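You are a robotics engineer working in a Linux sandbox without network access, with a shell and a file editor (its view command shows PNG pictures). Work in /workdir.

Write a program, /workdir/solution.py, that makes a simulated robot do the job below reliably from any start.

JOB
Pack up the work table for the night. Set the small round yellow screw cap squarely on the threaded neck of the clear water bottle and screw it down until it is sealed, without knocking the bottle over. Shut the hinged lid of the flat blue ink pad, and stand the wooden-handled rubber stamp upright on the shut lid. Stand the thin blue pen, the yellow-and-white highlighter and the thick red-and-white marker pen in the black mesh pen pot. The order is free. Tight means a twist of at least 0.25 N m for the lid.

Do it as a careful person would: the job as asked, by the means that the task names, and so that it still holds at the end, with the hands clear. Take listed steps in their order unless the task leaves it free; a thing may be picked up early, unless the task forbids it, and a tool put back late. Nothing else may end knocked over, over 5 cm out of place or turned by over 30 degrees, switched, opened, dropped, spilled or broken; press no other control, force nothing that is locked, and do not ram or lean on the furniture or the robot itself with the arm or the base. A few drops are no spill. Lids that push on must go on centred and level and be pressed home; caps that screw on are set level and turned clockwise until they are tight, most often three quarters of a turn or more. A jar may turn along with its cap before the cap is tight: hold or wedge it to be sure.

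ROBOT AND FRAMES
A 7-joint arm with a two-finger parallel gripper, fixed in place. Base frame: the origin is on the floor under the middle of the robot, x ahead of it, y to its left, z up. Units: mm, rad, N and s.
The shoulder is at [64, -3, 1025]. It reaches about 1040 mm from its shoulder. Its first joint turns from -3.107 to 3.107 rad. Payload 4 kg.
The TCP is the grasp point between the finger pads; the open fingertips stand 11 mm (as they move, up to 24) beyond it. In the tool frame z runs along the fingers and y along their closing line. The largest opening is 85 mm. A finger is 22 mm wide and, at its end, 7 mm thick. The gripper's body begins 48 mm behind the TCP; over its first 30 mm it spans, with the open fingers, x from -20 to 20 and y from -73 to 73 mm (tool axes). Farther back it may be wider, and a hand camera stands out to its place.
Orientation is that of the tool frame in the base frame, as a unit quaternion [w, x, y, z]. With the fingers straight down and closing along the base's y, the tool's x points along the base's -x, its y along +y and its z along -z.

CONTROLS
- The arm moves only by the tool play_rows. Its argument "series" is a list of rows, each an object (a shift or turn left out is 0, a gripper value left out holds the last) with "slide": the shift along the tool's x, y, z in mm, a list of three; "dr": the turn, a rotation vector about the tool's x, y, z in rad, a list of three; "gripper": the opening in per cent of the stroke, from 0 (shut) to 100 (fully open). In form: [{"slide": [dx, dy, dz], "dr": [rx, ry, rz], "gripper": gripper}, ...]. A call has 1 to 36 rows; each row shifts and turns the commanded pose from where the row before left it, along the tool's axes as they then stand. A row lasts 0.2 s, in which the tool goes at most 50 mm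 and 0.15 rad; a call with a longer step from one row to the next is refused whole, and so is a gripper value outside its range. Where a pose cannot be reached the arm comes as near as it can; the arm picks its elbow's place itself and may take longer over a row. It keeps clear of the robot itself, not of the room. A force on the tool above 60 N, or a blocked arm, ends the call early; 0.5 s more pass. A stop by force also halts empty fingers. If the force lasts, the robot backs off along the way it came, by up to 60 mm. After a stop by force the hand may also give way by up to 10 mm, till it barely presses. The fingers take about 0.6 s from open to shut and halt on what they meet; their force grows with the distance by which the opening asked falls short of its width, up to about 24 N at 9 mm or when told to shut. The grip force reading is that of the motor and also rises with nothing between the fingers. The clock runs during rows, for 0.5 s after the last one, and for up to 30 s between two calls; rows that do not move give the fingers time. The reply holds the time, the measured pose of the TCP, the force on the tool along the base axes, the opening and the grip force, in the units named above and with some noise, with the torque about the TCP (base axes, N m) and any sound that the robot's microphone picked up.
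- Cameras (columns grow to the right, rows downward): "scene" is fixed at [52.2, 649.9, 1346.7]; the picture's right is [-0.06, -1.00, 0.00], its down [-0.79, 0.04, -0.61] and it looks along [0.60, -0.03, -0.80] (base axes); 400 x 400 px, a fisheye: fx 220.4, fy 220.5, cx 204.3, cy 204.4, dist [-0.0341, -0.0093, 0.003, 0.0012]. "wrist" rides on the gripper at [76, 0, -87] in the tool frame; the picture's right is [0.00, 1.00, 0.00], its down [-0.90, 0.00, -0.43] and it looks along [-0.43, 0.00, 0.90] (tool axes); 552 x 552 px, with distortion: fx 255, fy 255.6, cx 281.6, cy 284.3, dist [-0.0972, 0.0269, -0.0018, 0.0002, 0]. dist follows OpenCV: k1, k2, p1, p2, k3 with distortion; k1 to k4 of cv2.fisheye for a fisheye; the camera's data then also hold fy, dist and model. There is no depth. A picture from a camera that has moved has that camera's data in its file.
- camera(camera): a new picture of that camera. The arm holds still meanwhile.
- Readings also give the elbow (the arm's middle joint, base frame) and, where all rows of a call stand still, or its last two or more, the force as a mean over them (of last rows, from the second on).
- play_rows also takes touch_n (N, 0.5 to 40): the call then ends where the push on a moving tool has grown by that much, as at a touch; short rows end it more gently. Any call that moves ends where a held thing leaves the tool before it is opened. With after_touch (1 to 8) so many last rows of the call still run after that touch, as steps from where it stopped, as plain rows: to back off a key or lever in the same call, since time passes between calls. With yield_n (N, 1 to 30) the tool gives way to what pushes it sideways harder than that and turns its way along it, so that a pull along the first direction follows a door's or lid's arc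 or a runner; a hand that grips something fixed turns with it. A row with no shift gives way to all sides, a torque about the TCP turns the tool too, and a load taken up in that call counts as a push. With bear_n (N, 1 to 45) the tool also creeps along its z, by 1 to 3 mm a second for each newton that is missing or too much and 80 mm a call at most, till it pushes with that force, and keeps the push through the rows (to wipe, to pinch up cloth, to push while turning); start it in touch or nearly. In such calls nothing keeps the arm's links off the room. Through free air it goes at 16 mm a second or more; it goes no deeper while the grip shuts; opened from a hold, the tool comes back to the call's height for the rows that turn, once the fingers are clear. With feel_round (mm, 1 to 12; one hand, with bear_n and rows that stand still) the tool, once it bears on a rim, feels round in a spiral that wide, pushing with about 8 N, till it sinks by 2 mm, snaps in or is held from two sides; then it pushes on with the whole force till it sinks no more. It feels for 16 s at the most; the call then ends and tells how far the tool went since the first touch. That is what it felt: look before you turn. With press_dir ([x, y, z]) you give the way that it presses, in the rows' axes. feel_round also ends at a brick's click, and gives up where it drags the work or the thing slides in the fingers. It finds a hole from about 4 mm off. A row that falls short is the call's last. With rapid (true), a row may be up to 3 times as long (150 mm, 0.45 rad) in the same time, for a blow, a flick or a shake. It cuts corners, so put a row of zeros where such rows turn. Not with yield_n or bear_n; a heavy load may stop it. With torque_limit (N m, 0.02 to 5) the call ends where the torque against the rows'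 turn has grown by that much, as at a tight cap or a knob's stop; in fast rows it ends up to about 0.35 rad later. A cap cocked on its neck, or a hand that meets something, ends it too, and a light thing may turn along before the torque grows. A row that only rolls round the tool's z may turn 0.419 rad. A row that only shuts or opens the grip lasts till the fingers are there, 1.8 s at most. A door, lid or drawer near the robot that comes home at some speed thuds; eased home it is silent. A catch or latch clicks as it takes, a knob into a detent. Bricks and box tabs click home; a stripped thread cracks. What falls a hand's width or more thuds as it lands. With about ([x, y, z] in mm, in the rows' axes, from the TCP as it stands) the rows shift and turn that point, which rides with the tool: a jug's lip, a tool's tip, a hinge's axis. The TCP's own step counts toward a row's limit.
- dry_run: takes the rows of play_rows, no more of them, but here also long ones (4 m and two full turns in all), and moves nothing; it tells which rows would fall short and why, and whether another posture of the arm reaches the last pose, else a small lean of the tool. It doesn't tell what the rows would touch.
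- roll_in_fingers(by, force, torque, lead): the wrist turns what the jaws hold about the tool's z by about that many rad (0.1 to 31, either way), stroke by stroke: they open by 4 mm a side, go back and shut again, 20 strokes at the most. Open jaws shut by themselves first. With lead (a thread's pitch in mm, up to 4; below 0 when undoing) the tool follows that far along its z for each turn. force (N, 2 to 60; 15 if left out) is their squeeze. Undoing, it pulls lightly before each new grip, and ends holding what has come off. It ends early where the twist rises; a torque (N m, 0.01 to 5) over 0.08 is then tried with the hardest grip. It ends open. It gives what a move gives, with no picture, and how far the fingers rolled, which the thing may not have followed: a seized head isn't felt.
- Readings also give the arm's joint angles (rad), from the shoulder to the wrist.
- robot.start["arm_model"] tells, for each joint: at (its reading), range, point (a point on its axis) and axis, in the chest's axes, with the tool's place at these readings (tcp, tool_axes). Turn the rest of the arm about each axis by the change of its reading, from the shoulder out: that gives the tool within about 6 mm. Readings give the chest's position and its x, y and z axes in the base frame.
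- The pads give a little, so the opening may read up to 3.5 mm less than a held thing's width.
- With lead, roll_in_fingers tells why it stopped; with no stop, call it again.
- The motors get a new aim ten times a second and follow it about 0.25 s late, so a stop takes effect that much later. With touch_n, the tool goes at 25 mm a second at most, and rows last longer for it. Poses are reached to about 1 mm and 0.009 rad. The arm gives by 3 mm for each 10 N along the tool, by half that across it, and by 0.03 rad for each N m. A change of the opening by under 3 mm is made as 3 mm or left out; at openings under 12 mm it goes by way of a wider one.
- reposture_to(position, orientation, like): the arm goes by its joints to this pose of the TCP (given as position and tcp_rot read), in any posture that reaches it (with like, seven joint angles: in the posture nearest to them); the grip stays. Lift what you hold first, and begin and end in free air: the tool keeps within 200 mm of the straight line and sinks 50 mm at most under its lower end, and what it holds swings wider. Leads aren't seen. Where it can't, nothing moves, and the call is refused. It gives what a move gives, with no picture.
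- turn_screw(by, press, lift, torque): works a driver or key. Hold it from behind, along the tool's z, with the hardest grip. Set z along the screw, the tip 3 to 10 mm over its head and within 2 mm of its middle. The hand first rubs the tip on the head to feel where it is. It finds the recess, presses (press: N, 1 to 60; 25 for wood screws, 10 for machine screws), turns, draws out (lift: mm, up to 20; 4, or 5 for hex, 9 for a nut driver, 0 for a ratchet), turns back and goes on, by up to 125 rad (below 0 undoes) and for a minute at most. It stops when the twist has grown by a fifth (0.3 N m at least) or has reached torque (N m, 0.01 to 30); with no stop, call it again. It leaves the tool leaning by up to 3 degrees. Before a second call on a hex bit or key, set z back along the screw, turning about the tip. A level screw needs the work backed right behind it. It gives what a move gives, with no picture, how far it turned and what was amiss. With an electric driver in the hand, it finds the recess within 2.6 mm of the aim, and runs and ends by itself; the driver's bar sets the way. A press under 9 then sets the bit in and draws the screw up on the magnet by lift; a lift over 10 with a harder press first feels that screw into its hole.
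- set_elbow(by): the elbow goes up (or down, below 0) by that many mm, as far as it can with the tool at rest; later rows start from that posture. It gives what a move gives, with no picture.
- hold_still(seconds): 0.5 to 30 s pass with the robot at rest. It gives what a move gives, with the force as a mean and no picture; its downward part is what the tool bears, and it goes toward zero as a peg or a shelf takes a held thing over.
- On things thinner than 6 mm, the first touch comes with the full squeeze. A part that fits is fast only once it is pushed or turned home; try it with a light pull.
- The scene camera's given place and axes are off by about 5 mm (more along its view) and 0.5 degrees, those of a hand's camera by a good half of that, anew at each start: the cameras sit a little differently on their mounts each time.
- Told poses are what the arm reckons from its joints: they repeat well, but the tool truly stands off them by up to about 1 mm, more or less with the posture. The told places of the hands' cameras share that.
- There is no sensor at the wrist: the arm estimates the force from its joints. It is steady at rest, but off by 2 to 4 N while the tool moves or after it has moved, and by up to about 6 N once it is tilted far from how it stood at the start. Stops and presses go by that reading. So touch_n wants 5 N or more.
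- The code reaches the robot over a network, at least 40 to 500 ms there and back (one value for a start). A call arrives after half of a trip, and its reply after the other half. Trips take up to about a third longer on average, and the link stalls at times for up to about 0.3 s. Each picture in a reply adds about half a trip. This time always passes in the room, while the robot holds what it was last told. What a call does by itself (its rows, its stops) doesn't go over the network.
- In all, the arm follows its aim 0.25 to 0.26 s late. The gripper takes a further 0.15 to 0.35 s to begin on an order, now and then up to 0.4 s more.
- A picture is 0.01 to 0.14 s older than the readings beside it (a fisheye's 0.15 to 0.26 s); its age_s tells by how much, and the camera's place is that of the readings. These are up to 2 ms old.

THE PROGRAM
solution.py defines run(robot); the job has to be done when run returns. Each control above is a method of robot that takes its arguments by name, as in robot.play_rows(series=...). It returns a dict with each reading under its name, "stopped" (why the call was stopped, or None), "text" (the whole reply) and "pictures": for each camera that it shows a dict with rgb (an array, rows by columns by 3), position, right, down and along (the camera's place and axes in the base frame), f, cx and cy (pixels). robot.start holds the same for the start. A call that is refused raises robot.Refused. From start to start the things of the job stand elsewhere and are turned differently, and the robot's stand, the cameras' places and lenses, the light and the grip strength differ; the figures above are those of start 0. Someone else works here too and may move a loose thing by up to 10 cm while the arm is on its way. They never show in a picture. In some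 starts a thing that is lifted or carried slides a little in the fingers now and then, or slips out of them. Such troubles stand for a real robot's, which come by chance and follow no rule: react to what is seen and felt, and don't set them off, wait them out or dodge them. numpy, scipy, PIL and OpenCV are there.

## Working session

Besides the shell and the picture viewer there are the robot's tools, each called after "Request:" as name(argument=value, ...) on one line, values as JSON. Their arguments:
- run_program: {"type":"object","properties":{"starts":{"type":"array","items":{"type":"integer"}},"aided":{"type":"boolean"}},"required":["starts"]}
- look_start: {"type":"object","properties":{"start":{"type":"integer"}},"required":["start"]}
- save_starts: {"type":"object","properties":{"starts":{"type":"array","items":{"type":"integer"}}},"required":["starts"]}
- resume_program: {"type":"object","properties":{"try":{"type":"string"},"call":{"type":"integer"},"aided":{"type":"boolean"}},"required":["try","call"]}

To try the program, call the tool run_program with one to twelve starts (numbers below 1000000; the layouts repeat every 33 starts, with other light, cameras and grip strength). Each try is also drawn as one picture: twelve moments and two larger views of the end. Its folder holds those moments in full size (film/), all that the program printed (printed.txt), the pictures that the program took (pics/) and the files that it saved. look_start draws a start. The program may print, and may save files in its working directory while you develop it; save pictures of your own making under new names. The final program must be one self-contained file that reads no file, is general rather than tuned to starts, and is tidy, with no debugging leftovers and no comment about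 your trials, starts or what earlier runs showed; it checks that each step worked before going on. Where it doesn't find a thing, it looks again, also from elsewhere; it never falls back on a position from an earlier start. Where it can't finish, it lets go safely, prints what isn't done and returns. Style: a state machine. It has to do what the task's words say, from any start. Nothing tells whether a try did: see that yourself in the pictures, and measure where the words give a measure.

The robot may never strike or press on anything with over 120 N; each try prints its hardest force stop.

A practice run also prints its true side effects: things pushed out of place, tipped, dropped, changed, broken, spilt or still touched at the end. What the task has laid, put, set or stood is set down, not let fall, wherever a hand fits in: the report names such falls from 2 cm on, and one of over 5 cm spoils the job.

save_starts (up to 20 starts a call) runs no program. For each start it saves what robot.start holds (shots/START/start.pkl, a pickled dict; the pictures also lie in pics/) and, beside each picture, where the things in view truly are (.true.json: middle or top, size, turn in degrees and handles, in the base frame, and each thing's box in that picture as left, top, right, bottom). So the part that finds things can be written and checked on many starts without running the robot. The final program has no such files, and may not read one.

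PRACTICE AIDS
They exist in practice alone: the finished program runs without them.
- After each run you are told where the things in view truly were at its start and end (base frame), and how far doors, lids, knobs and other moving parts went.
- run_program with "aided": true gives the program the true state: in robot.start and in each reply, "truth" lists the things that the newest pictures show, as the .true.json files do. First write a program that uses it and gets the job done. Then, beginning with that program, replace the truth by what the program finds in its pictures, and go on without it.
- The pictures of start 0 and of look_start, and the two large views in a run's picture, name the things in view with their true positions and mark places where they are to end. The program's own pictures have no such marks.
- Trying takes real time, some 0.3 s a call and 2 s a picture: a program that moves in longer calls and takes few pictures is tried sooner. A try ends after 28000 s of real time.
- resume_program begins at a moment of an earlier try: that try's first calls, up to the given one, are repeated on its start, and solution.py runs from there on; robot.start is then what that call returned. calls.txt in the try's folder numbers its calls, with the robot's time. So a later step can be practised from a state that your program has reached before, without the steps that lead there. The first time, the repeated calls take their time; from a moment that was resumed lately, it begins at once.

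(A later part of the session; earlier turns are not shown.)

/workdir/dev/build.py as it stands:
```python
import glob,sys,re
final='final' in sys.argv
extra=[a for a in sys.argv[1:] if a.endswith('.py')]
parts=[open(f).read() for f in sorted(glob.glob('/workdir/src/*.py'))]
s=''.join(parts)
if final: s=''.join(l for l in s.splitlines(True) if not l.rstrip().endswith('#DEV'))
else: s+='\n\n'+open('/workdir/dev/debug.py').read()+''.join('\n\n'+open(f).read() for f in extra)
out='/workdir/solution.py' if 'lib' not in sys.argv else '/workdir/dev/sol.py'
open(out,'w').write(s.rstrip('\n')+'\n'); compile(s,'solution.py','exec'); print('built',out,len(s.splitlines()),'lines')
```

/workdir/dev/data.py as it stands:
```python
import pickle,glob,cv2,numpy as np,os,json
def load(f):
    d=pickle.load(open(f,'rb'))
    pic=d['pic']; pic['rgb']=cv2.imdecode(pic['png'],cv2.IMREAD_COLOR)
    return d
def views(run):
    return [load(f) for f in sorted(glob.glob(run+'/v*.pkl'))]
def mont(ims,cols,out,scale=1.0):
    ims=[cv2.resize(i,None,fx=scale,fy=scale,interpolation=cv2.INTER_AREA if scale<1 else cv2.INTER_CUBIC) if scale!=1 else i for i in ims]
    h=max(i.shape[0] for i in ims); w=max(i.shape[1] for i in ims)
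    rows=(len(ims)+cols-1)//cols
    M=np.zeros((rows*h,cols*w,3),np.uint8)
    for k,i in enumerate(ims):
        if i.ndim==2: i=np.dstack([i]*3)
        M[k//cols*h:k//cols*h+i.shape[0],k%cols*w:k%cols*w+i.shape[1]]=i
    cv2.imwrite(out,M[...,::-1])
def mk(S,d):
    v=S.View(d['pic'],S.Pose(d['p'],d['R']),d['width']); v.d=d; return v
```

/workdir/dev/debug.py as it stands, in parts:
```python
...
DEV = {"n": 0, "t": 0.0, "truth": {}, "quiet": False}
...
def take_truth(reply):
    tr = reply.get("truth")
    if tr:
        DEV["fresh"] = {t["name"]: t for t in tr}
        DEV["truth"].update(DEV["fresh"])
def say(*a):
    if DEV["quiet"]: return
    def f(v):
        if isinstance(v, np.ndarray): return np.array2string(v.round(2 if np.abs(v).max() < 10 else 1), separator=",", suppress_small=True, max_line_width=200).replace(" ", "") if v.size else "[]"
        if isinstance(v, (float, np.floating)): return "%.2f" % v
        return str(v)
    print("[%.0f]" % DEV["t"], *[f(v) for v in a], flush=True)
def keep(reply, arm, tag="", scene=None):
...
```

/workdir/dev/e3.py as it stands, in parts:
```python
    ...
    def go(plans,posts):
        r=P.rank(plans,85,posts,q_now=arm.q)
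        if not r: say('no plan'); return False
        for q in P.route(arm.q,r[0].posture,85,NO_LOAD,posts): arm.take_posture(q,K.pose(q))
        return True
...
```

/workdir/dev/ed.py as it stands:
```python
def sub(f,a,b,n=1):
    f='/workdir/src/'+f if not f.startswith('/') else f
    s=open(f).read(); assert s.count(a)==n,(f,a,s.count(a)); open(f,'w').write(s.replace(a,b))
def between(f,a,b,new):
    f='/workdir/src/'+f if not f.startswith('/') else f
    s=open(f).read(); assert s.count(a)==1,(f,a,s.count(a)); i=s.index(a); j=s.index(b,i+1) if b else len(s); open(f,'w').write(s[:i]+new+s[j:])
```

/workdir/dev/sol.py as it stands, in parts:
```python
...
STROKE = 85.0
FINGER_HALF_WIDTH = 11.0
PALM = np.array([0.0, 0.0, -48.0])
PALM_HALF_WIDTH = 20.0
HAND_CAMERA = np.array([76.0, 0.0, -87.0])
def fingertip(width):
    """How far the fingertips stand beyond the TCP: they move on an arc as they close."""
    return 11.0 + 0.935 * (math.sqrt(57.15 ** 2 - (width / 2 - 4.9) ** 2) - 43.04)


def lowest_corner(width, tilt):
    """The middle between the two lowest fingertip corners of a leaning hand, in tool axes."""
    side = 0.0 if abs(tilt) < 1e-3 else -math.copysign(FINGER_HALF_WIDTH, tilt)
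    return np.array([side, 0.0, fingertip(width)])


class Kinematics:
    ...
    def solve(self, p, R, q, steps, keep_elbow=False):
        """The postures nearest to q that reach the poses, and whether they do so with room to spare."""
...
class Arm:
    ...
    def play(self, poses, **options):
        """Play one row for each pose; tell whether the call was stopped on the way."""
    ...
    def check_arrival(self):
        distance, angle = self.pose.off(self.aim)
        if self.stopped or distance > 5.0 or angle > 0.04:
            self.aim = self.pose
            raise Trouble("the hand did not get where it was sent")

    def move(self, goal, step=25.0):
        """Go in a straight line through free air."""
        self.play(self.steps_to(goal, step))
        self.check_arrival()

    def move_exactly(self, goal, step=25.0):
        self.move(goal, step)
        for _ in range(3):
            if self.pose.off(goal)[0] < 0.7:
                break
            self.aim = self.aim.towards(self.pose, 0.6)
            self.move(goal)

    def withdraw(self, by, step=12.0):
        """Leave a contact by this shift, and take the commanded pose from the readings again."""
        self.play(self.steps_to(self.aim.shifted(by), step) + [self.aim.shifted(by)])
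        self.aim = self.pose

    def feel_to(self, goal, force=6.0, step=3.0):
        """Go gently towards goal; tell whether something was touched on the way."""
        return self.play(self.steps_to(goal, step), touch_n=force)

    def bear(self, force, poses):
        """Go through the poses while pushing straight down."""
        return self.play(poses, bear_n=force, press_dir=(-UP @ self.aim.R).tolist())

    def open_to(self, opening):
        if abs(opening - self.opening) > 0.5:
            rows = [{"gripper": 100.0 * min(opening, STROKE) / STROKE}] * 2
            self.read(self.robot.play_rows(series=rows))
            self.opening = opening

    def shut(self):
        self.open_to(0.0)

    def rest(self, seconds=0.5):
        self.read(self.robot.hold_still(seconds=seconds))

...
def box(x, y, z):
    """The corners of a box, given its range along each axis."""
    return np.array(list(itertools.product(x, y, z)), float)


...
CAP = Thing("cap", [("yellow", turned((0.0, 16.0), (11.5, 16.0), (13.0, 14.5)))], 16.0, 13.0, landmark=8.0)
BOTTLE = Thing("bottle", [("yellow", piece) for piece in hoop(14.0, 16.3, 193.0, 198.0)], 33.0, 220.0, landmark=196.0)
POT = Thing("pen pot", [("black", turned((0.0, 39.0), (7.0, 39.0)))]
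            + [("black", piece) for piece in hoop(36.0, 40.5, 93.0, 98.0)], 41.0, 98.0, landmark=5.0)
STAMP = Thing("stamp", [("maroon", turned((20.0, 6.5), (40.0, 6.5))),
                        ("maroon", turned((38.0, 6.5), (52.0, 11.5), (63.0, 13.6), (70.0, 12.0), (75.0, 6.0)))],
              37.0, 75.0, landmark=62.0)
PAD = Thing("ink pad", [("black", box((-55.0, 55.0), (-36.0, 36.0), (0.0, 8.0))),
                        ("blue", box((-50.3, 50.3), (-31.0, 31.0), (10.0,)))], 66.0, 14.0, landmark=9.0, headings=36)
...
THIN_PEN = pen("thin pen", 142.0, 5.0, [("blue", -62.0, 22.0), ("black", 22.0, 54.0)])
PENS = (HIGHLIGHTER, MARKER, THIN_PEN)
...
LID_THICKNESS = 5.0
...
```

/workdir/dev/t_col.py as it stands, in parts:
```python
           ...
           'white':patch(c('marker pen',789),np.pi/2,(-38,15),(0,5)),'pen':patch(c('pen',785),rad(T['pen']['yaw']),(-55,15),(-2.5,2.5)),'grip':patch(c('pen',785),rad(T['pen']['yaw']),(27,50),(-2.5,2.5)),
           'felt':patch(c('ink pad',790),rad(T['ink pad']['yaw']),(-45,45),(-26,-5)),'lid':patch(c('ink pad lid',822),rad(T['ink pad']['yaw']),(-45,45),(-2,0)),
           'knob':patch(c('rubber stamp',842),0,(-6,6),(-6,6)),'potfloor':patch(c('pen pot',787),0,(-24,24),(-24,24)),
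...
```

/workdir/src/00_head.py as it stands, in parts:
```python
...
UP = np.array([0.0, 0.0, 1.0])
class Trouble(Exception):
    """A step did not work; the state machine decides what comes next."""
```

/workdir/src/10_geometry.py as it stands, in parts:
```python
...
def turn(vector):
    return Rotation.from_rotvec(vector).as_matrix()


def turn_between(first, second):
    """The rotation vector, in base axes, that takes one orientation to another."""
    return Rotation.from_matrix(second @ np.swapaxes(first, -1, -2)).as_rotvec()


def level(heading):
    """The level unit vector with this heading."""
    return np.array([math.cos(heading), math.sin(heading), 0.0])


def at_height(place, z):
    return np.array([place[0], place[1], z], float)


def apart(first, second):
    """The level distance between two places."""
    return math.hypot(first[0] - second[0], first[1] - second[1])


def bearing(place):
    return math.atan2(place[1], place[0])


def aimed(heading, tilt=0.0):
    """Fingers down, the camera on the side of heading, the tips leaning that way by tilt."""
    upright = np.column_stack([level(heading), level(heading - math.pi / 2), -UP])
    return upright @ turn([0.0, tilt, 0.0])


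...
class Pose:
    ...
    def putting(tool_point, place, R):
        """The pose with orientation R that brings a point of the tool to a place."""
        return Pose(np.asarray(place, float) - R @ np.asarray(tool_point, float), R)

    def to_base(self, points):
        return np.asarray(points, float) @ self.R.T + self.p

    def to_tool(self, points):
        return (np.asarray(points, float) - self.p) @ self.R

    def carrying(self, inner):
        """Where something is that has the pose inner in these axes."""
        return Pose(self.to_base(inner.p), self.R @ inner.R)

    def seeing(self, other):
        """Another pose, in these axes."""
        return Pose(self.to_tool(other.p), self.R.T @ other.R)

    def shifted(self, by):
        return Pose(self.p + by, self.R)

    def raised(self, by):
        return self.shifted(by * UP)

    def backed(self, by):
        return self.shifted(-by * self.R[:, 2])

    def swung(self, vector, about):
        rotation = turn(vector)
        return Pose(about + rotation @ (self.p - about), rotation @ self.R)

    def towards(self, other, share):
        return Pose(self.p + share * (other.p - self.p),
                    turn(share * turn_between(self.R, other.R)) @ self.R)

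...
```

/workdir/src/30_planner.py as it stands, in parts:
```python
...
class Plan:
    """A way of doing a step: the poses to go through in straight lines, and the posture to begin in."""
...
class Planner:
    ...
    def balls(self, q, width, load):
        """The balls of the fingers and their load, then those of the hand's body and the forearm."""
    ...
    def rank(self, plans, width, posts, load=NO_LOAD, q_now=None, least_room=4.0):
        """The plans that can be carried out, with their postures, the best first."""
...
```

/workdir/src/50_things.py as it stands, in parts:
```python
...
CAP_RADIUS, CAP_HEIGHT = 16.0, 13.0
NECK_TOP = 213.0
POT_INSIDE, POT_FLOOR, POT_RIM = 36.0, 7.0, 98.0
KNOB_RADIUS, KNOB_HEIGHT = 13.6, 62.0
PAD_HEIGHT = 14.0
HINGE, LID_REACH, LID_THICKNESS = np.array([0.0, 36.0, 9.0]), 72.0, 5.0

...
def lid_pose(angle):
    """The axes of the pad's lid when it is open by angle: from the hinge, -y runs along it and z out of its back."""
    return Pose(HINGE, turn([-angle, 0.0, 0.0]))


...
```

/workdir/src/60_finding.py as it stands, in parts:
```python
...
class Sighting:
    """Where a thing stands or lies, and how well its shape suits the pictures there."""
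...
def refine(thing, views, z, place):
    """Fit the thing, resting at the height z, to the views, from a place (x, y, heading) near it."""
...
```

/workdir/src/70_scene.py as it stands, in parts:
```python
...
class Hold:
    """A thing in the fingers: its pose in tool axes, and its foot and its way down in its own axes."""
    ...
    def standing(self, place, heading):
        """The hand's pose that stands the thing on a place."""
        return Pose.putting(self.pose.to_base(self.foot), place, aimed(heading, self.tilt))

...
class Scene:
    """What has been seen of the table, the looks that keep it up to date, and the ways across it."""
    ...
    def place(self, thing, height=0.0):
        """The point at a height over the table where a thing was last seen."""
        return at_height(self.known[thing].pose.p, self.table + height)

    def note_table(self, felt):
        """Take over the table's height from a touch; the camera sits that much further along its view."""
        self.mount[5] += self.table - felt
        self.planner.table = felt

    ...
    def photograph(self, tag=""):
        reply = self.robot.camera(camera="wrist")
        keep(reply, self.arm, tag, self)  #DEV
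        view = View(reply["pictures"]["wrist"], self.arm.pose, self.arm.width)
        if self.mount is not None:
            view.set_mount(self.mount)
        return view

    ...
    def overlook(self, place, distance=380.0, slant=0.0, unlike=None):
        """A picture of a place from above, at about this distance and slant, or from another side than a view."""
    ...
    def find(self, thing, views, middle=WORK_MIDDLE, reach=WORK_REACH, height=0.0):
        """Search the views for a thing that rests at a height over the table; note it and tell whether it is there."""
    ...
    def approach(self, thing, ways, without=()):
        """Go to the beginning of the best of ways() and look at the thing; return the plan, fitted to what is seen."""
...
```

```bash
cd /workdir && cat > src/80_job.py <<'EOF'
# ---------------------------------------------------------------------------- the job

TASKS = {PAD: "shutting the ink pad", CAP: "sealing the bottle", STAMP: "standing the stamp on the pad",
         **{pen: f"standing the {pen.name} in the pot" for pen in PENS}}
TRIES = 5
PEN_GRIP = 114.0
TIGHT = 0.25


class Job:
    """The state machine. Each state is a method that does one step, checks it and returns the next state."""

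    def __init__(self, robot):
        self.scene = Scene(robot)
        self.arm = self.scene.arm
        self.task = None
        self.done = set()
        self.tries = dict.fromkeys([None, *TASKS], 0)
        self.plan = None

    def run(self):
        state = self.survey
        while state:
            say("==", state.__name__, self.task.name if self.task else "")  #DEV
            try:
                state = state()
            except Trouble as trouble:
                print(f"Trouble with {TASKS.get(self.task, 'looking round')}: {trouble}.")
                state = None
        for task, words in TASKS.items():
            if task not in self.done:
                print(f"Not done: {words}.")

    # ---- choosing what to do

    def survey(self):
        views = self.scene.survey()
        for thing in (BOTTLE, POT, *TASKS):
            self.scene.find(thing, views)
        return self.choose

    def choose(self):
        first_steps = {PAD: self.shut_lid, CAP: self.pick_cap, STAMP: self.pick_stamp}
        for task in TASKS:
            if task.name not in DEV.get("tasks", [task.name]): continue  #DEV
            if task not in self.done and self.tries[task] < TRIES:
                self.task = task
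                self.tries[task] += 1
                return first_steps.get(task, self.pick_pen)
        return None

    def finish_task(self):
        self.done.add(self.task)
        return self.choose

    # ---- handling

    def touch_table(self, pose, tilt):
        """Feel down until the open fingertips, on both sides of a thing, touch the table as they would in pose."""
        arm, scene = self.arm, self.scene
        arm.move_exactly(pose.raised(28.0))
        if arm.feel_to(pose.raised(8.0), force=7.0, step=5.0):
            raise Trouble("a finger came down on something")
        if not arm.feel_to(pose.raised(-8.0), step=1.5):
            raise Trouble("the fingers did not find the table")
        felt = arm.pose.to_base(lowest_corner(arm.opening, tilt))[2]
        say("felt table", felt, arm.force)  #DEV
        if abs(felt - scene.table) > 6.0:
            raise Trouble("a finger came down on something")
        scene.note_table(felt)

    def hover_at(self, pose, tilt, width, gap):
        """Bring the hand to the height at which the fingertips, once shut to width, clear the table by gap."""
        lowest = pose.to_base(lowest_corner(width, tilt))[2]
        self.arm.move_exactly(pose.raised(self.scene.table + gap - lowest))

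    def grip(self, width):
        self.arm.shut()
        say("grip", self.arm.width, self.arm.force)  #DEV
        if not width - 4.5 < self.arm.width < width + 3.5:
            raise Trouble("the fingers did not close on it squarely")

    def take(self, thing, foot, down):
        """Note that the thing is in the fingers, centred between them."""
        pose = self.arm.pose.seeing(self.scene.known.pop(thing).pose)
        if thing in PENS:
            axis = pose.R[:, 0]
            pose = Pose(pose.p, turn([0.0, -math.atan2(axis[2], axis[0]), 0.0]))
        self.scene.hold = Hold(thing, Pose(pose.p * (1.0, 0.0, 1.0), pose.R), np.array(foot), np.array(down))

    def release(self, opening, away):
        """Let go of what stands on its support, and draw the hand back."""
        hold, arm = self.scene.hold, self.arm
        self.scene.known[hold.thing] = Sighting(arm.pose.carrying(hold.pose), 0.0)
        arm.open_to(opening)
        self.scene.hold = None
        arm.withdraw(arm.aim.R[:, 2] * -away)

    # ---- the ink pad

    def lid_ways(self):
        """Come down behind the lid with shut fingers, and follow it round its hinge."""
        seen = self.scene.known[PAD]
        tip = box((-FINGER_HALF_WIDTH, FINGER_HALF_WIDTH), (-7.5, 7.5), (fingertip(0.0) - 12.0, fingertip(0.0)))
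        back = seen.pose.R[:, 1]
        plans = []
        for quarter, tilt in itertools.product(np.arange(0.0, 4.0, 0.5), (0.0, -0.25, 0.25, -0.5, 0.5, 0.7)):
            R = aimed(seen.heading + quarter * math.pi / 2, tilt)
            arc = []
            for angle in np.linspace(seen.lid, 0.0, 12):
                lid = seen.pose.carrying(lid_pose(angle))
                pose = Pose.putting((0.0, 0.0, fingertip(0.0)), lid.to_base((0.0, -58.0, 0.0)), R)
                arc.append(pose.shifted((LID_THICKNESS - lid.to_tool(pose.to_base(tip))[:, 2].min()) * lid.R[:, 2]))
            over_lid = R[:, 2] @ back
            behind = arc[0].shifted((16.0 + 25.0 * max(over_lid, 0.0)) * back)
            above = behind.raised(45.0)
            look = Pose.putting(HAND_CAMERA, seen.pose.p + 260.0 * UP - 260.0 * math.tan(tilt) * level(bearing(R[:, 0])) * 0.6, R)
            plans.append(Plan([look, above, behind, *arc], 2.0 * abs(tilt) + 4.0 * max(over_lid, 0.0) + quarter % 1.0, tilt))
        return plans

    def shut_lid(self):
        arm, scene = self.arm, self.scene
        arm.shut()
        plan = scene.approach(PAD, self.lid_ways, without=[PAD])
        _, above, behind, *arc = plan.poses
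        arm.move(above)
        if arm.feel_to(behind, force=7.0, step=5.0):
            raise Trouble("the fingers came down on something")
        for pose in arc[:-1]:  #DEV
            arm.move(pose, 4.0); say("arc", arm.force, DEV["truth"].get("ink pad lid"), DEV["truth"].get("ink pad", {}).get("centre")); scene.photograph("arc")  #DEV
        arm.feel_to(arc[-1].raised(-8.0), step=2.0)
        say("lid touch", arm.force, arm.pose.to_base(lowest_corner(0.0, plan.detail))[2])  #DEV
        arm.bear(20.0, [arm.aim] * 8)
        height = arm.pose.to_base(lowest_corner(0.0, plan.detail))[2] - scene.table
        say("lid pressed", arm.force, height + scene.table)  #DEV
        arm.withdraw(50.0 * UP)
        scene.known[SHUT_PAD] = scene.known.pop(PAD)
        view = scene.overlook(scene.place(SHUT_PAD), 260.0)
        if not scene.find(SHUT_PAD, [view], scene.place(SHUT_PAD), 130.0):
            raise Trouble("the lid is not shut")
        return self.finish_task

    # ---- the stamp

    def stamp_set_ways(self, hold):
        top = self.scene.place(SHUT_PAD, PAD_HEIGHT)
        plans = []
        for heading in HEADINGS:
            stand = hold.standing(top, heading)
            look = stand.raised(100.0).shifted((60.0 * math.sin(hold.tilt) - 60.0) * level(heading))
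            plans.append(Plan([look, stand.raised(30.0), stand]))
        return plans

    def stamp_ways(self):
        scene, plans = self.scene, []
        stamp = scene.known[STAMP].pose
        for tilt in (0.0, 0.25, 0.45, 0.65, 0.85):
            grasps = [Pose.putting((0.0, 0.0, 6.0), stamp.to_base((0.0, 0.0, KNOB_HEIGHT)), aimed(heading, tilt))
                      for heading in HEADINGS]
            hold = Hold(STAMP, grasps[0].seeing(stamp), np.zeros(3), -UP)
            onward = scene.rank(self.stamp_set_ways(hold), 40.0, without=[STAMP, SHUT_PAD], load=hold.balls())
            if onward:
                plans += [Plan([grasp.backed(110.0), grasp.backed(40.0), grasp, grasp.raised(25.0),
                                grasp.raised(45.0).backed(45.0)], 3.0 * tilt + onward[0].cost, tilt) for grasp in grasps]
        return plans

    def pick_stamp(self):
        arm, scene = self.arm, self.scene
        arm.open_to(56.0)
        _, near, grasp, lifted, away = scene.approach(STAMP, self.stamp_ways, without=[STAMP]).poses
        arm.move_exactly(near)
        if arm.feel_to(grasp, force=7.0, step=5.0):
            raise Trouble("a finger came down on something")
        self.grip(2 * KNOB_RADIUS)
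        self.take(STAMP, np.zeros(3), -UP)
        arm.move(lifted, 10.0)
        arm.move(away)
        scene.photograph("held")  #DEV
        return self.set_stamp

    def set_stamp(self):
        arm, scene = self.arm, self.scene
        _, above, stand = scene.approach(SHUT_PAD, lambda: self.stamp_set_ways(scene.hold), without=[SHUT_PAD]).poses
        arm.move_exactly(above)
        if not (arm.feel_to(stand.raised(8.0), step=5.0) or arm.feel_to(stand.raised(-8.0), step=1.5)):
            raise Trouble("the stamp did not meet the lid")
        say("stamp set", arm.pose.p - stand.p, arm.force)  #DEV
        self.release(56.0, 70.0)
        view = scene.overlook(scene.place(SHUT_PAD, 50.0), 260.0, slant=0.4)
        if not scene.find(STAMP, [view], scene.place(SHUT_PAD), 40.0, height=PAD_HEIGHT):
            raise Trouble("the stamp does not stand on the lid")
        return self.finish_task

    # ---- the pens

    def pen_set_ways(self, hold):
        scene, plans = self.scene, []
        floor = scene.place(POT, POT_FLOOR)
        spot = floor + 16.0 * level(2.1 * PENS.index(hold.thing))
        for heading, side in itertools.product(HEADINGS, (-1.0, 1.0)):
            stand = hold.standing(spot, heading)
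            above = stand.raised(150.0)
            look = above.swung(0.55 * above.R[:, 1], above.p).shifted(75.0 * side * above.R[:, 1])
            plans.append(Plan([look, above, stand.raised(75.0), stand, stand.backed(60.0)]))
        return plans

    def pen_ways(self):
        scene, pen, plans = self.scene, self.task, []
        seen = scene.known[pen]
        opening = 2 * pen.rest + 22.0
        for end, tilt in itertools.product((-1.0, 1.0), (0.3, 0.45, 0.6)):
            foot, down = np.array([end * pen.radius, 0.0, 0.0]), np.array([end, 0.0, 0.0])
            corner = at_height(seen.pose.to_base(foot - PEN_GRIP * down), scene.table)
            grasp = Pose.putting(lowest_corner(opening, tilt), corner, aimed(bearing(seen.pose.R @ down), tilt))
            hold = Hold(pen, grasp.seeing(seen.pose), foot, down)
            onward = scene.rank(self.pen_set_ways(hold), opening, without=[*PENS, POT], load=hold.balls())
            if onward:
                cost = onward[0].cost + 3.0 * abs(tilt - 0.4) + 0.5 * ((end > 0) != (pen is THIN_PEN))
                plans.append(Plan([grasp.backed(120.0), grasp.raised(28.0), grasp, grasp.raised(30.0).backed(70.0)],
                                  cost, (tilt, foot, down)))
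        return plans

    def pick_pen(self):
        arm, scene, pen = self.arm, self.scene, self.task
        arm.open_to(2 * pen.rest + 22.0)
        plan = scene.approach(pen, self.pen_ways, without=[pen])
        (_, lifted, grasp, away), (tilt, foot, down) = plan.poses, plan.detail
        self.touch_table(grasp, tilt)
        self.hover_at(grasp, tilt, 2 * pen.rest, 1.0)
        self.grip(2 * pen.rest)
        self.take(pen, foot, down)
        arm.move(lifted, 10.0)
        arm.move(away)
        scene.photograph("held")  #DEV
        return self.stand_pen

    def stand_pen(self):
        arm, scene = self.arm, self.scene
        _, above, _, stand, _ = scene.approach(POT, lambda: self.pen_set_ways(scene.hold), without=[*PENS, POT]).poses
        arm.move(above)
        if not (arm.feel_to(stand.raised(10.0), step=5.0) or arm.feel_to(stand.raised(-10.0), step=1.5)):
            raise Trouble("the pen did not meet the pot's floor")
        say("pen set", arm.pose.p - stand.p, arm.force)  #DEV
        scene.photograph("in pot")  #DEV
        self.release(2 * self.task.rest + 12.0, 60.0)
        scene.known.pop(self.task)
        scene.overlook(scene.place(POT, POT_RIM), 220.0)
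        scene.overlook(scene.place(POT, POT_RIM), 240.0, slant=0.5)
        return self.finish_task

    def pick_cap(self):
        pass


def run(robot):
    Job(robot).run()
EOF
echo 'DEV["tasks"]=["ink pad","stamp","marker pen","highlighter","thin pen"]' > dev/x.py
python3 dev/build.py lib; python3 dev/build.py dev/x.py
```

```text
built /workdir/dev/sol.py 1287 lines
built /workdir/solution.py 1290 lines
```

Request:
run_program(starts=[0], aided=true)

```text
start 0: the program ran to its end; ended at 275 s after 150 calls; force stops 0; side effects: none; picture: runs/014_start0/film.png
truly, at the start (base frame, mm): water bottle middle [493.0, 371.0, 886.0], turned -116.0 degrees; ink pad lid middle [422.0, 533.0, 822.0], turned to 110.0 degrees (shut 0.0, open 180.0); rubber stamp middle [625.0, 166.0, 817.0], turned 84.0 degrees; ink pad middle [466.0, 503.0, 786.0], turned 56.0 degrees; pen middle [316.0, -127.0, 785.0], turned -84.0 degrees; pen pot middle [725.0, 264.0, 829.0], turned -51.0 degrees; highlighter middle [490.0, -47.0, 788.0], turned 0.0 degrees; marker pen middle [391.0, -101.0, 789.0], turned 0.0 degrees; lid middle [460.0, 250.0, 786.0], turned -90.0 degrees
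truly, at the end (base frame, mm): water bottle middle [493.0, 371.0, 886.0], turned -116.0 degrees; ink pad lid middle [467.0, 503.0, 794.0], turned to -0.0 degrees (shut 0.0, open 180.0); rubber stamp middle [467.0, 502.0, 833.0], turned -176.0 degrees; ink pad middle [467.0, 503.0, 786.0], turned 56.0 degrees; pen middle [711.0, 267.0, 845.0], turned 103.0 degrees; pen pot middle [726.0, 264.0, 829.0], turned -51.0 degrees; highlighter middle [720.0, 278.0, 838.0], turned 38.0 degrees; marker pen middle [745.0, 266.0, 843.0], turned 38.0 degrees; marker pen cap middle [745.0, 266.0, 896.0], turned 38.0 degrees; highlighter cap middle [721.0, 278.0, 885.0], turned 38.0 degrees; spray bottle trigger middle [867.0, -16.0, 1005.0], turned to -0.0 degrees (shut 0.0, open 20.0); pencil middle [865.0, 110.0, 784.0], turned -81.0 degrees; lid middle [460.0, 250.0, 786.0], turned -90.0 degrees; sponge middle [875.0, 285.0, 796.0]; spray bottle middle [880.0, -50.0, 915.0], turned -70.0 degrees; kitchen scale middle [680.0, -120.0, 789.0], turned -90.0 degrees
truly, parts that move: ink pad lid turns from 0 (shut) to 180 (open) degrees: 110 at the start, -0 to 110 on the way, -0 at the end; poetry book cover turns from 0 (shut) to 180 (open) degrees: -0 at the start, -0 to -0 on the way, -0 at the end; spray bottle trigger turns from 0 (shut) to 20 (open) degrees: -0 at the start, -0 to -0 on the way, -0 at the end; desk fan vanes turns from 0 (shut) to 180 (open) degrees: -0 at the start, -0 to -0 on the way, -0 at the end; left table drawer slides from 0 (shut) to 330 (open) mm: 0 at the start, 0 to 0 on the way, 0 at the end; middle table drawer slides from 0 (shut) to 330 (open) mm: 0 at the start, 0 to 0 on the way, 0 at the end; kitchen scale tare button slides from 0 (shut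) to 2 (open) mm: -0 at the start, -0 to -0 on the way, -0 at the end; right table drawer slides from 0 (shut) to 330 (open) mm: 0 at the start, 0 to 0 on the way, 0 at the end
t 0.52 None [0.98,0.85,0.,0.81,0.,1.48,-1.33]
[101] find shut ink pad 0.96/0.00 [466.1,502.2] 55 err -0.9,-0.8 v22 
[106] stamp set [0.44,0.22,1.3] [-0.1,0.3,1.7]
[110] go 1 room 120.22 cost 0.31 None [1.37,0.86,0.,1.02,0.6,1.4,-1.86]
[113] find stamp 0.92/0.00 [467.1,500.5]  err 0.1,-1.5 v23 
[113] == finish_task stamp
[113] == choose stamp
[113] == pick_pen marker pen
[114] go 2 room 38.69 cost 2.26 (0.45, array([-67.,   0.,   0.]), array([-1.,  0.,  0.])) [0.39,0.35,0.,2.02,0.49,1.02,-2.3]
[121] find marker pen 0.88/0.03 [390.3,-92.4] 89 err -0.9,1.1 v24 
[129] felt table 780.04 [-0.6,2.2,-0.1]
[132] grip 17.30 [-0.27,1.14,-0.99]
[134] == stand_pen marker pen
[134] go 1 room 28.25 cost 1.12 None [0.26,0.59,0.,1.18,-0.47,1.,-2.17]
[138] find pen pot 0.81/0.00 [726.4,264.8]  err 1.4,0.8 v26 
[150] pen set [0.64,0.11,-1.37] [0.8,-1.7,4.2]
[154] go 3 room 59.26 cost 0.58 None [0.46,0.75,0.,0.93,0.09,1.29,-0.47]
[160] go 1 room 63.73 cost 0.39 None [0.61,0.47,0.,1.65,0.61,0.6,-1.05]
[164] == finish_task marker pen
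[164] == choose marker pen
[164] == pick_pen highlighter
[165] go 1 room 38.80 cost 1.63 (0.45, array([-60.5,   0. ,   0. ]), array([-1.,  0.,  0.])) [0.43,0.56,0.,1.65,0.44,1.17,-2.24]
[170] find highlighter 0.91/0.00 [490.,-39.3] 89 err -0.2,0.9 v30 
[178] felt table 779.83 [0.1,1.,0.]
[180] grip 16.30 [0.63,1.24,-0.53]
[182] == stand_pen highlighter
[182] go 1 room 46.01 cost 0.78 None [0.3,0.54,0.,1.27,-0.47,0.95,-2.19]
[186] find pen pot 0.71/0.00 [726.9,264.4]  err 0.9,0.4 v32 
[198] pen set [-0.12,-0.11,-2.31] [0.7,-2.4,4.3]
[201] go 1 room 59.26 cost 0.60 None [0.46,0.75,0.,0.93,0.09,1.29,-0.47]
[207] go 1 room 64.19 cost 0.39 None [0.61,0.47,0.,1.65,0.61,0.6,-1.05]
[210] == finish_task highlighter
[210] == choose highlighter
[210] == pick_pen thin pen
[212] go 4 room 39.48 cost 2.48 (0.45, array([-71.,   0.,   0.]), array([-1.,  0.,  0.])) [-0.44,0.58,0.7,1.76,2.63,-1.41,-0.13]
[225] find thin pen 0.75/0.16 [317.9,-127.1] -84 err 1.9,-0.1 v36 
[230] felt table 779.95 [0.3,-0.4,3.]
[232] grip 9.10 [0.14,-0.23,2.3]
[235] == stand_pen thin pen
[235] go 2 room 46.72 cost 0.60 None [0.24,0.52,0.,1.3,2.65,-0.96,1.02]
[240] find pen pot 0.66/0.00 [726.2,265.]  err 0.2,1.0 v38 
[252] pen set [0.81,0.7,-2.97] [0.3,-0.5,4.1]
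[255] go 4 room 42.95 cost 0.89 None [0.31,0.74,0.,0.95,-0.08,1.27,0.41]
[271] go 1 room 83.16 cost 0.41 None [0.02,0.6,0.,1.43,-0.67,0.9,1.4]
[275] == finish_task thin pen
[275] == choose thin pen
Not done: sealing the bottle.
```

```bash
cd /workdir && head -32 runs/014_start0/printed.txt | cut -c1-220; python3 -c "
import sys; sys.path.insert(0,'dev')
from data import *
V=views('runs/014_start0')
ids=[7,9,14,19,20,21,22,23,24,25,26,27,28,29,33,34,35,36,37,38,39,40,41]
ims=[]
for i in ids:
    im=V[i-1]['pic']['rgb'][:440].copy(); cv2.putText(im,'%d %s'%(i,V[i-1]['tag']),(5,430),0,1,(0,255,0),2); ims.append(im)
mont(ims,6,'/tmp/m.png',.56)
"
```

```text
[0] == survey 
[0] go 1 room 202.21 cost 0.45 None [-0.38,-0.23,0.,1.65,-0.11,1.44,0.38]
[6] go 1 room 202.21 cost 0.26 None [0.7,-0.11,0.,1.56,0.14,1.43,-0.5]
[10] go 1 room 202.21 cost 0.14 None [1.19,0.3,0.,1.1,0.19,1.51,-0.68]
[12] go 1 room 164.00 cost 1.30 None [0.49,0.63,0.,0.66,-0.,1.85,1.41]
[19] go 1 room 169.40 cost 0.38 None [0.4,0.28,0.,1.3,0.06,1.07,-0.12]
[25] go 1 room 164.00 cost 0.90 None [0.26,0.52,0.,0.85,-0.,1.77,-1.56]
[30] calib 1291 [-0.11,0.14,0.09] [0.72,4.42,-2.21] 781.55
[30] find bottle 0.59/0.22 [493.4,370.4]  err 0.4,-0.6 v6 
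[30] find pen pot 0.79/0.35 [726.2,262.9]  err 1.2,-1.1 v6 
[30] find ink pad 0.83/0.00 [465.6,501.9] 56 err -0.4,-1.1 v6 
[30] find cap 0.97/0.66 [460.3,248.1]  err 0.3,-1.9 v6 
[30] find stamp 0.93/0.13 [625.3,165.]  err 0.3,-1.0 v6 
[30] find marker pen 0.84/0.00 [390.5,-92.9] 89 err -0.7,0.6 v6 
[30] find highlighter 0.83/0.00 [489.8,-40.1] 89 err -0.3,0.1 v6 
[30] find thin pen 0.56/0.22 [316.7,-126.2] -85 err 0.7,0.8 v6 
[30] == choose 
[30] == shut_lid ink pad
[44] go 2 room 19.14 cost 1.30 0.00 [1.01,0.9,0.,0.75,-0.,1.5,-1.59]
[48] find ink pad 0.86/0.00 [465.7,502.] 55 err -0.3,-1.0 v7 
[54] arc [-0.3,0.4,0.3] {'name': 'ink pad lid', 'centre': [425.0, 531.0, 824.0], 'handles': [[420.0, 534.0, 858.0]], 'moves': 'turns', 'axis': [-0.57, -0.82, 0.0], 'pivot': [436.0, 524.0, 789.0], 'now': 102.5, 'shut_open
[56] arc [0.3,0.6,0.2] {'name': 'ink pad lid', 'centre': [430.0, 528.0, 825.0], 'handles': [[428.0, 529.0, 860.0]], 'moves': 'turns', 'axis': [-0.57, -0.82, 0.0], 'pivot': [436.0, 524.0, 789.0], 'now': 94.5, 'shut_open':
[57] arc [0.3,-0.2,-0.5] {'name': 'ink pad lid', 'centre': [435.0, 524.0, 826.0], 'handles': [[439.0, 522.0, 861.0]], 'moves': 'turns', 'axis': [-0.57, -0.82, 0.0], 'pivot': [436.0, 524.0, 789.0], 'now': 84.3, 'shut_open
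[58] arc [1.3,2.2,0.8] {'name': 'ink pad lid', 'centre': [439.0, 521.0, 826.0], 'handles': [[447.0, 516.0, 859.0]], 'moves': 'turns', 'axis': [-0.57, -0.82, 0.0], 'pivot': [436.0, 524.0, 789.0], 'now': 75.9, 'shut_open':
[60] arc [-0.8,1.1,0.9] {'name': 'ink pad lid', 'centre': [444.0, 518.0, 824.0], 'handles': [[457.0, 509.0, 856.0]], 'moves': 'turns', 'axis': [-0.57, -0.82, 0.0], 'pivot': [436.0, 524.0, 789.0], 'now': 66.3, 'shut_open'
[61] arc [-0.5,0.2,0.9] {'name': 'ink pad lid', 'centre': [449.0, 515.0, 822.0], 'handles': [[465.0, 503.0, 851.0]], 'moves': 'turns', 'axis': [-0.57, -0.82, 0.0], 'pivot': [436.0, 524.0, 789.0], 'now': 57.0, 'shut_open'
[63] arc [0.9,0.8,0.4] {'name': 'ink pad lid', 'centre': [453.0, 512.0, 819.0], 'handles': [[473.0, 498.0, 845.0]], 'moves': 'turns', 'axis': [-0.57, -0.82, 0.0], 'pivot': [436.0, 524.0, 789.0], 'now': 47.9, 'shut_open':
[64] arc [-0.4,1.2,-0.4] {'name': 'ink pad lid', 'centre': [457.0, 509.0, 815.0], 'handles': [[480.0, 493.0, 836.0]], 'moves': 'turns', 'axis': [-0.57, -0.82, 0.0], 'pivot': [436.0, 524.0, 789.0], 'now': 38.3, 'shut_open
[66] arc [0.1,-0.6,0.9] {'name': 'ink pad lid', 'centre': [460.0, 507.0, 811.0], 'handles': [[486.0, 489.0, 827.0]], 'moves': 'turns', 'axis': [-0.57, -0.82, 0.0], 'pivot': [436.0, 524.0, 789.0], 'now': 28.9, 'shut_open'
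[67] arc [0.4,-0.2,1.] {'name': 'ink pad lid', 'centre': [463.0, 505.0, 806.0], 'handles': [[491.0, 486.0, 816.0]], 'moves': 'turns', 'axis': [-0.57, -0.82, 0.0], 'pivot': [436.0, 524.0, 789.0], 'now': 19.1, 'shut_open':
[68] arc [-0.3,0.5,0.6] {'name': 'ink pad lid', 'centre': [465.0, 504.0, 800.0], 'handles': [[494.0, 484.0, 804.0]], 'moves': 'turns', 'axis': [-0.57, -0.82, 0.0], 'pivot': [436.0, 524.0, 789.0], 'now': 9.1, 'shut_open':
[71] SOUND heard: click
```

View /tmp/m.png

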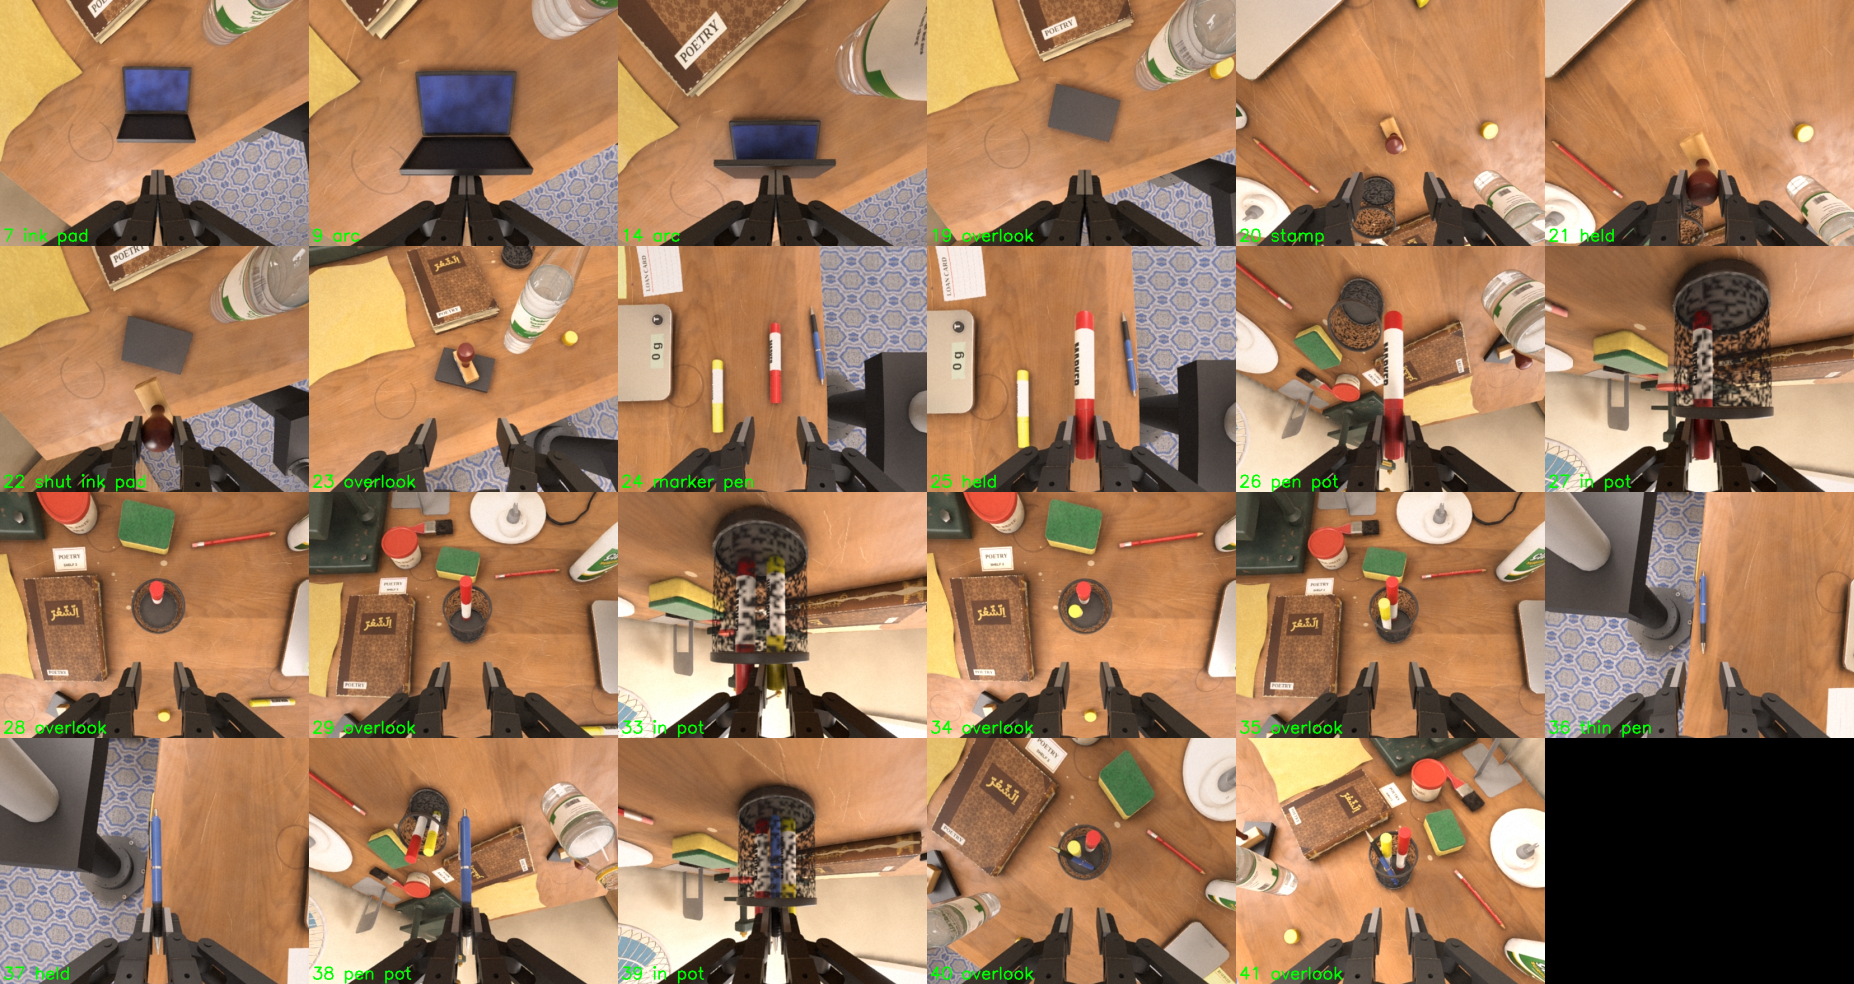

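```bash
cd /workdir && sed -n 33,42p runs/014_start0/printed.txt | cut -c1-160
python3 - <<'EOF'
import sys; sys.path.insert(0,'/workdir/dev')
from ed import *
sub('/workdir/dev/debug.py','''    print("[%.0f]" % DEV["t"], *[f(v) for v in a], flush=True)''','''    if __name__ == "sol": print("[%.0f]" % DEV["t"], *[f(v) for v in a], flush=True)
    else:
        with open("log.txt", "a") as log: print("[%.0f]" % DEV["t"], *[f(v) for v in a], file=log)''')
sub('50_things.py','PAD_HEIGHT = 14.0','PAD_HEIGHT = 15.5')
sub('50_things.py','72.0, 5.0','72.0, 6.5')
sub('50_things.py','NECK_TOP = 213.0','NECK_TOP, CAP_SEAT, SEALED_TOP = 213.0, 207.0, 217.0')
sub('80_job.py','''        for pose in arc[:-1]:  #DEV
            arm.move(pose, 4.0); say("arc", arm.force, DEV["truth"].get("ink pad lid"), DEV["truth"].get("ink pad", {}).get("centre")); scene.photograph("arc")  #DEV
''','''        arm.play([step for a, b in zip([behind, *arc], arc[:-1]) for step in (a.towards(b, 0.5), b)], touch_n=15.0)
''')
between('80_job.py','    def pick_cap(self):','def run(robot)','''    # ---- the cap

    def strokes(self, middle, about, span):
        """The poses of one clockwise stroke about an upright axis, with middle halfway through."""
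        return [middle.swung(-angle * UP, about) for angle in np.linspace(-span / 2, span / 2, 5)]

    def cap_set_ways(self, hold):
        """Look at the neck from two sides, then come down and turn; the palm must reach the cap as well."""
        scene, plans = self.scene, []
        seat = scene.place(BOTTLE, CAP_SEAT)
        for heading, span in itertools.product(HEADINGS, (1.6, 0.8)):
            stroke = self.strokes(hold.standing(seat, heading), seat, span)
            look = Pose.putting((0.0, 0.0, 85.0), scene.place(BOTTLE, BOTTLE.landmark), stroke[0].R)
            rolls = [look.swung(share * math.pi * look.R[:, 2], look.p) for share in (1.0, 0.5)]
            plans.append(Plan([*rolls, look, stroke[0].raised(25.0), *stroke], 1.0 / span, span))
        return plans

    def cap_ways(self):
        scene, plans = self.scene, []
        cap = Pose(scene.place(CAP), np.eye(3))
        for tilt in (0.0, 0.25, 0.4, 0.55, 0.7):
            corner = lowest_corner(2 * CAP_RADIUS, tilt) + (4.0 * (tilt > 0.0), 0.0, 0.0)
            grasps = [Pose.putting(corner, cap.p + 2.0 * UP, aimed(heading, tilt)) for heading in HEADINGS]
            hold = Hold(CAP, grasps[0].seeing(cap), np.zeros(3), -UP)
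            onward = scene.rank(self.cap_set_ways(hold), 50.0, without=[CAP, BOTTLE], load=hold.balls())
            for grasp, way in itertools.product(grasps if onward else [], (-1.0, 1.0)):
                half, across = (grasp.swung(way * share * math.pi * UP, cap.p) for share in (0.25, 0.5))
                plans.append(Plan([grasp.backed(110.0), grasp.raised(28.0), grasp, half, across, across.raised(30.0),
                                   across.raised(30.0).backed(70.0)], 8.0 * tilt + onward[0].cost, tilt))
        return plans

    def pick_cap(self):
        """Grip the cap twice, at right angles, so that it ends centred in the hand both ways."""
        arm, scene = self.arm, self.scene
        arm.open_to(50.0)
        plan = scene.approach(CAP, self.cap_ways, without=[CAP])
        (_, _, grasp, _, across, lifted, away), tilt = plan.poses, plan.detail
        self.touch_table(grasp, tilt)
        self.hover_at(grasp, tilt, 2 * CAP_RADIUS, 2.0)
        self.grip(2 * CAP_RADIUS)
        first = arm.pose
        arm.open_to(50.0)
        arm.play([arm.aim.swung(share * turn_between(grasp.R, across.R), scene.place(CAP)) for share in np.linspace(0, 1, 17)])
        arm.check_arrival()
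        self.hover_at(across, tilt, 2 * CAP_RADIUS, 2.0)
        self.grip(2 * CAP_RADIUS)
        planes = np.array([first.R[:, 1], arm.pose.R[:, 1], UP])
        centre = np.linalg.solve(planes, np.sum(planes * [first.p, arm.pose.p, scene.place(CAP)], axis=1))
        say("cap centre", centre - scene.place(CAP))  #DEV
        scene.known[CAP] = Sighting(Pose(centre, np.eye(3)), 1.0)
        self.take(CAP, np.zeros(3), -UP)
        arm.move(lifted, 10.0)
        arm.move(away)
        scene.photograph("held")  #DEV
        return self.set_cap

    def pinpoint_neck(self, poses):
        """Measure the neck from opposite sides of the hand's axis, which cancels the camera's own error."""
        arm, scene = self.arm, self.scene
        views = []
        for pose in poses:
            arm.move(pose)
            arm.rest()
            views.append(scene.photograph("neck"))
        seen = [refine(BOTTLE, [view], scene.table, scene.place(BOTTLE)) for view in views]
        say("neck", [(s.pose.p[:2].round(1).tolist(), round(s.agreement, 2)) for s in seen], DEV["truth"].get("water bottle", {}).get("centre"))  #DEV
        if min(one.agreement for one in seen) < BOTTLE.sure or apart(seen[0].pose.p, seen[1].pose.p) > 6.0:
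            raise Trouble("the neck is not seen in the same place twice")
        scene.known[BOTTLE].pose = seen[0].pose.towards(seen[1].pose, 0.5)

    def set_cap(self):
        arm, scene = self.arm, self.scene
        plan = scene.approach(BOTTLE, lambda: self.cap_set_ways(scene.hold), without=[BOTTLE])
        before = scene.place(BOTTLE)
        self.pinpoint_neck([plan.poses[0], plan.poses[2]])
        self.plan = replace(plan, poses=[pose.shifted(scene.place(BOTTLE) - before) for pose in plan.poses[4:]])
        seated = scene.hold.standing(scene.place(BOTTLE, CAP_SEAT), bearing(self.plan.poses[0].R[:, 0]))
        arm.move(seated.raised(25.0))
        arm.move_exactly(seated.raised(11.0), 5.0)
        say("above neck", arm.pose.p - seated.p)  #DEV
        if not arm.feel_to(arm.aim.raised(-18.0), step=1.2):
            raise Trouble("the cap did not meet the neck")
        say("cap set", arm.pose.p - seated.p, arm.force)  #DEV
        if arm.pose.p[2] - seated.p[2] > 3.0:
            raise Trouble("the cap sits on the neck's edge")
        return self.screw_cap

    def swing(self, angle, about):
        """The rows of a clockwise turn about an upright axis."""
        count = math.ceil(abs(angle) / 0.08)
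        return [self.arm.aim.swung(-angle * (i + 1) / count * UP, about) for i in range(count)]

    def screw_cap(self):
        arm, scene = self.arm, self.scene
        span, axis, heading = self.plan.detail, scene.place(BOTTLE), bearing(self.plan.poses[0].R[:, 0])
        for stroke in range(math.ceil(4.7 / span)):
            if stroke:
                arm.move_exactly(scene.hold.standing(at_height(axis, bottom), heading))
                self.grip(2 * CAP_RADIUS)
            arm.bear(10.0, [arm.aim] * 3 + self.swing(span, axis))
            bottom = arm.pose.carrying(scene.hold.pose).p[2]
            say("stroke", bottom - scene.table, arm.pose.carrying(scene.hold.pose).p[:2] - axis[:2], arm.force, arm.torque, rel_yaw(self))  #DEV
            arm.play([arm.aim.raised(3.0)])
            arm.open_to(46.0)
            arm.aim = arm.pose
            arm.play(self.swing(-span, axis))
        self.release(STROKE, 60.0)
        return self.tighten_cap

    def palm_ways(self):
        """Press on the cap with the palm, flat or, at arm's length, with its edge; then turn."""
        top, plans = self.scene.place(BOTTLE, SEALED_TOP), []
        for heading, tilt in itertools.product(HEADINGS, (0.0, 0.3, 0.45, 0.6, 0.75)):
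            if DEV.get("tilt", tilt) != tilt: continue  #DEV
            edge = PALM - (PALM_HALF_WIDTH * (tilt > 0.0), 0.0, 0.0)
            stroke = self.strokes(Pose.putting(edge, top, aimed(heading, tilt)), top, 0.8)
            look = Pose.putting((0.0, 0.0, 75.0), top, stroke[0].R)
            plans.append(Plan([look, stroke[0].raised(12.0), *stroke], 8.0 * tilt, edge))
        return plans

    def tighten_cap(self):
        arm, scene = self.arm, self.scene
        scene.known.pop(CAP)
        plan = scene.go(self.palm_ways(), without=[BOTTLE])
        scene.photograph("capped")  #DEV
        _, above, start, *_ = plan.poses
        axis = scene.place(BOTTLE)
        for _ in range(3):
            arm.move_exactly(above)
            if not arm.feel_to(arm.aim.raised(-20.0), step=1.5):
                raise Trouble("the palm did not meet the cap")
            say("palm", arm.pose.to_base(plan.detail) - axis, arm.force, arm.torque)  #DEV
            arm.bear(42.0, [arm.aim] * 6)
            say("pressed", arm.pose.to_base(plan.detail) - axis, arm.force, arm.torque)  #DEV
            for _ in range(3):
                arm.bear(42.0, self.swing(0.8 / 3, axis))
                twist = (arm.torque - np.cross(at_height(axis, scene.table + SEALED_TOP) - arm.pose.p, arm.force) / 1000.0)
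                say("twist", twist, arm.force, arm.pose.to_base(plan.detail) - axis, rel_yaw(self))  #DEV
            arm.withdraw(25.0 * UP, 5.0)
        arm.move(plan.poses[0])
        scene.photograph("sealed")  #DEV
        return self.finish_task


''')
open('/workdir/dev/debug.py','a').write('''def rel_yaw(job):
    take_truth(job.scene.robot.camera(camera="scene")); take_truth(job.scene.robot.camera(camera="wrist"))
    b, c = DEV["truth"].get("water bottle"), DEV["truth"].get("lid")
    if not b or not c: return ""
    return "rel %d bottle %s yaw %d tilt %s cap %s tilt %s %s" % ((c["yaw"] - b["yaw"]) % 360, b["centre"][:2], b["yaw"], b.get("tilt"), c["centre"], c.get("tilt"), [n for n in ("water bottle", "lid") if n not in DEV["fresh"]])
''')
EOF
echo 'DEV["tasks"]=["cap"]' > dev/x.py
python3 dev/build.py lib; python3 dev/build.py dev/x.py
```

```text
[71] lid touch [0.1,-0.3,1.6] 794.90
[74] lid pressed [-3.7,-3.8,16.7] 794.60
[75] go 1 room 98.28 cost 0.21 None [1.09,0.82,0.,0.96,0.2,1.33,-1.49]
[77] find shut ink pad 0.97/0.00 [466.1,502.4] -124 err -0.9,-0.6 v19 
[77] == finish_task ink pad
[77] == choose ink pad
[77] == pick_stamp stamp
[79] go 2 room 77.73 cost 0.55 0.00 [0.28,0.73,0.,1.06,-0.,1.35,-2.38]
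[85] find stamp 0.93/0.00 [624.9,166.1]  err -0.1,0.1 v20 
[90] grip 29.60 [0.2,-0.61,2.05]
built /workdir/dev/sol.py 1433 lines
built /workdir/solution.py 1436 lines
```

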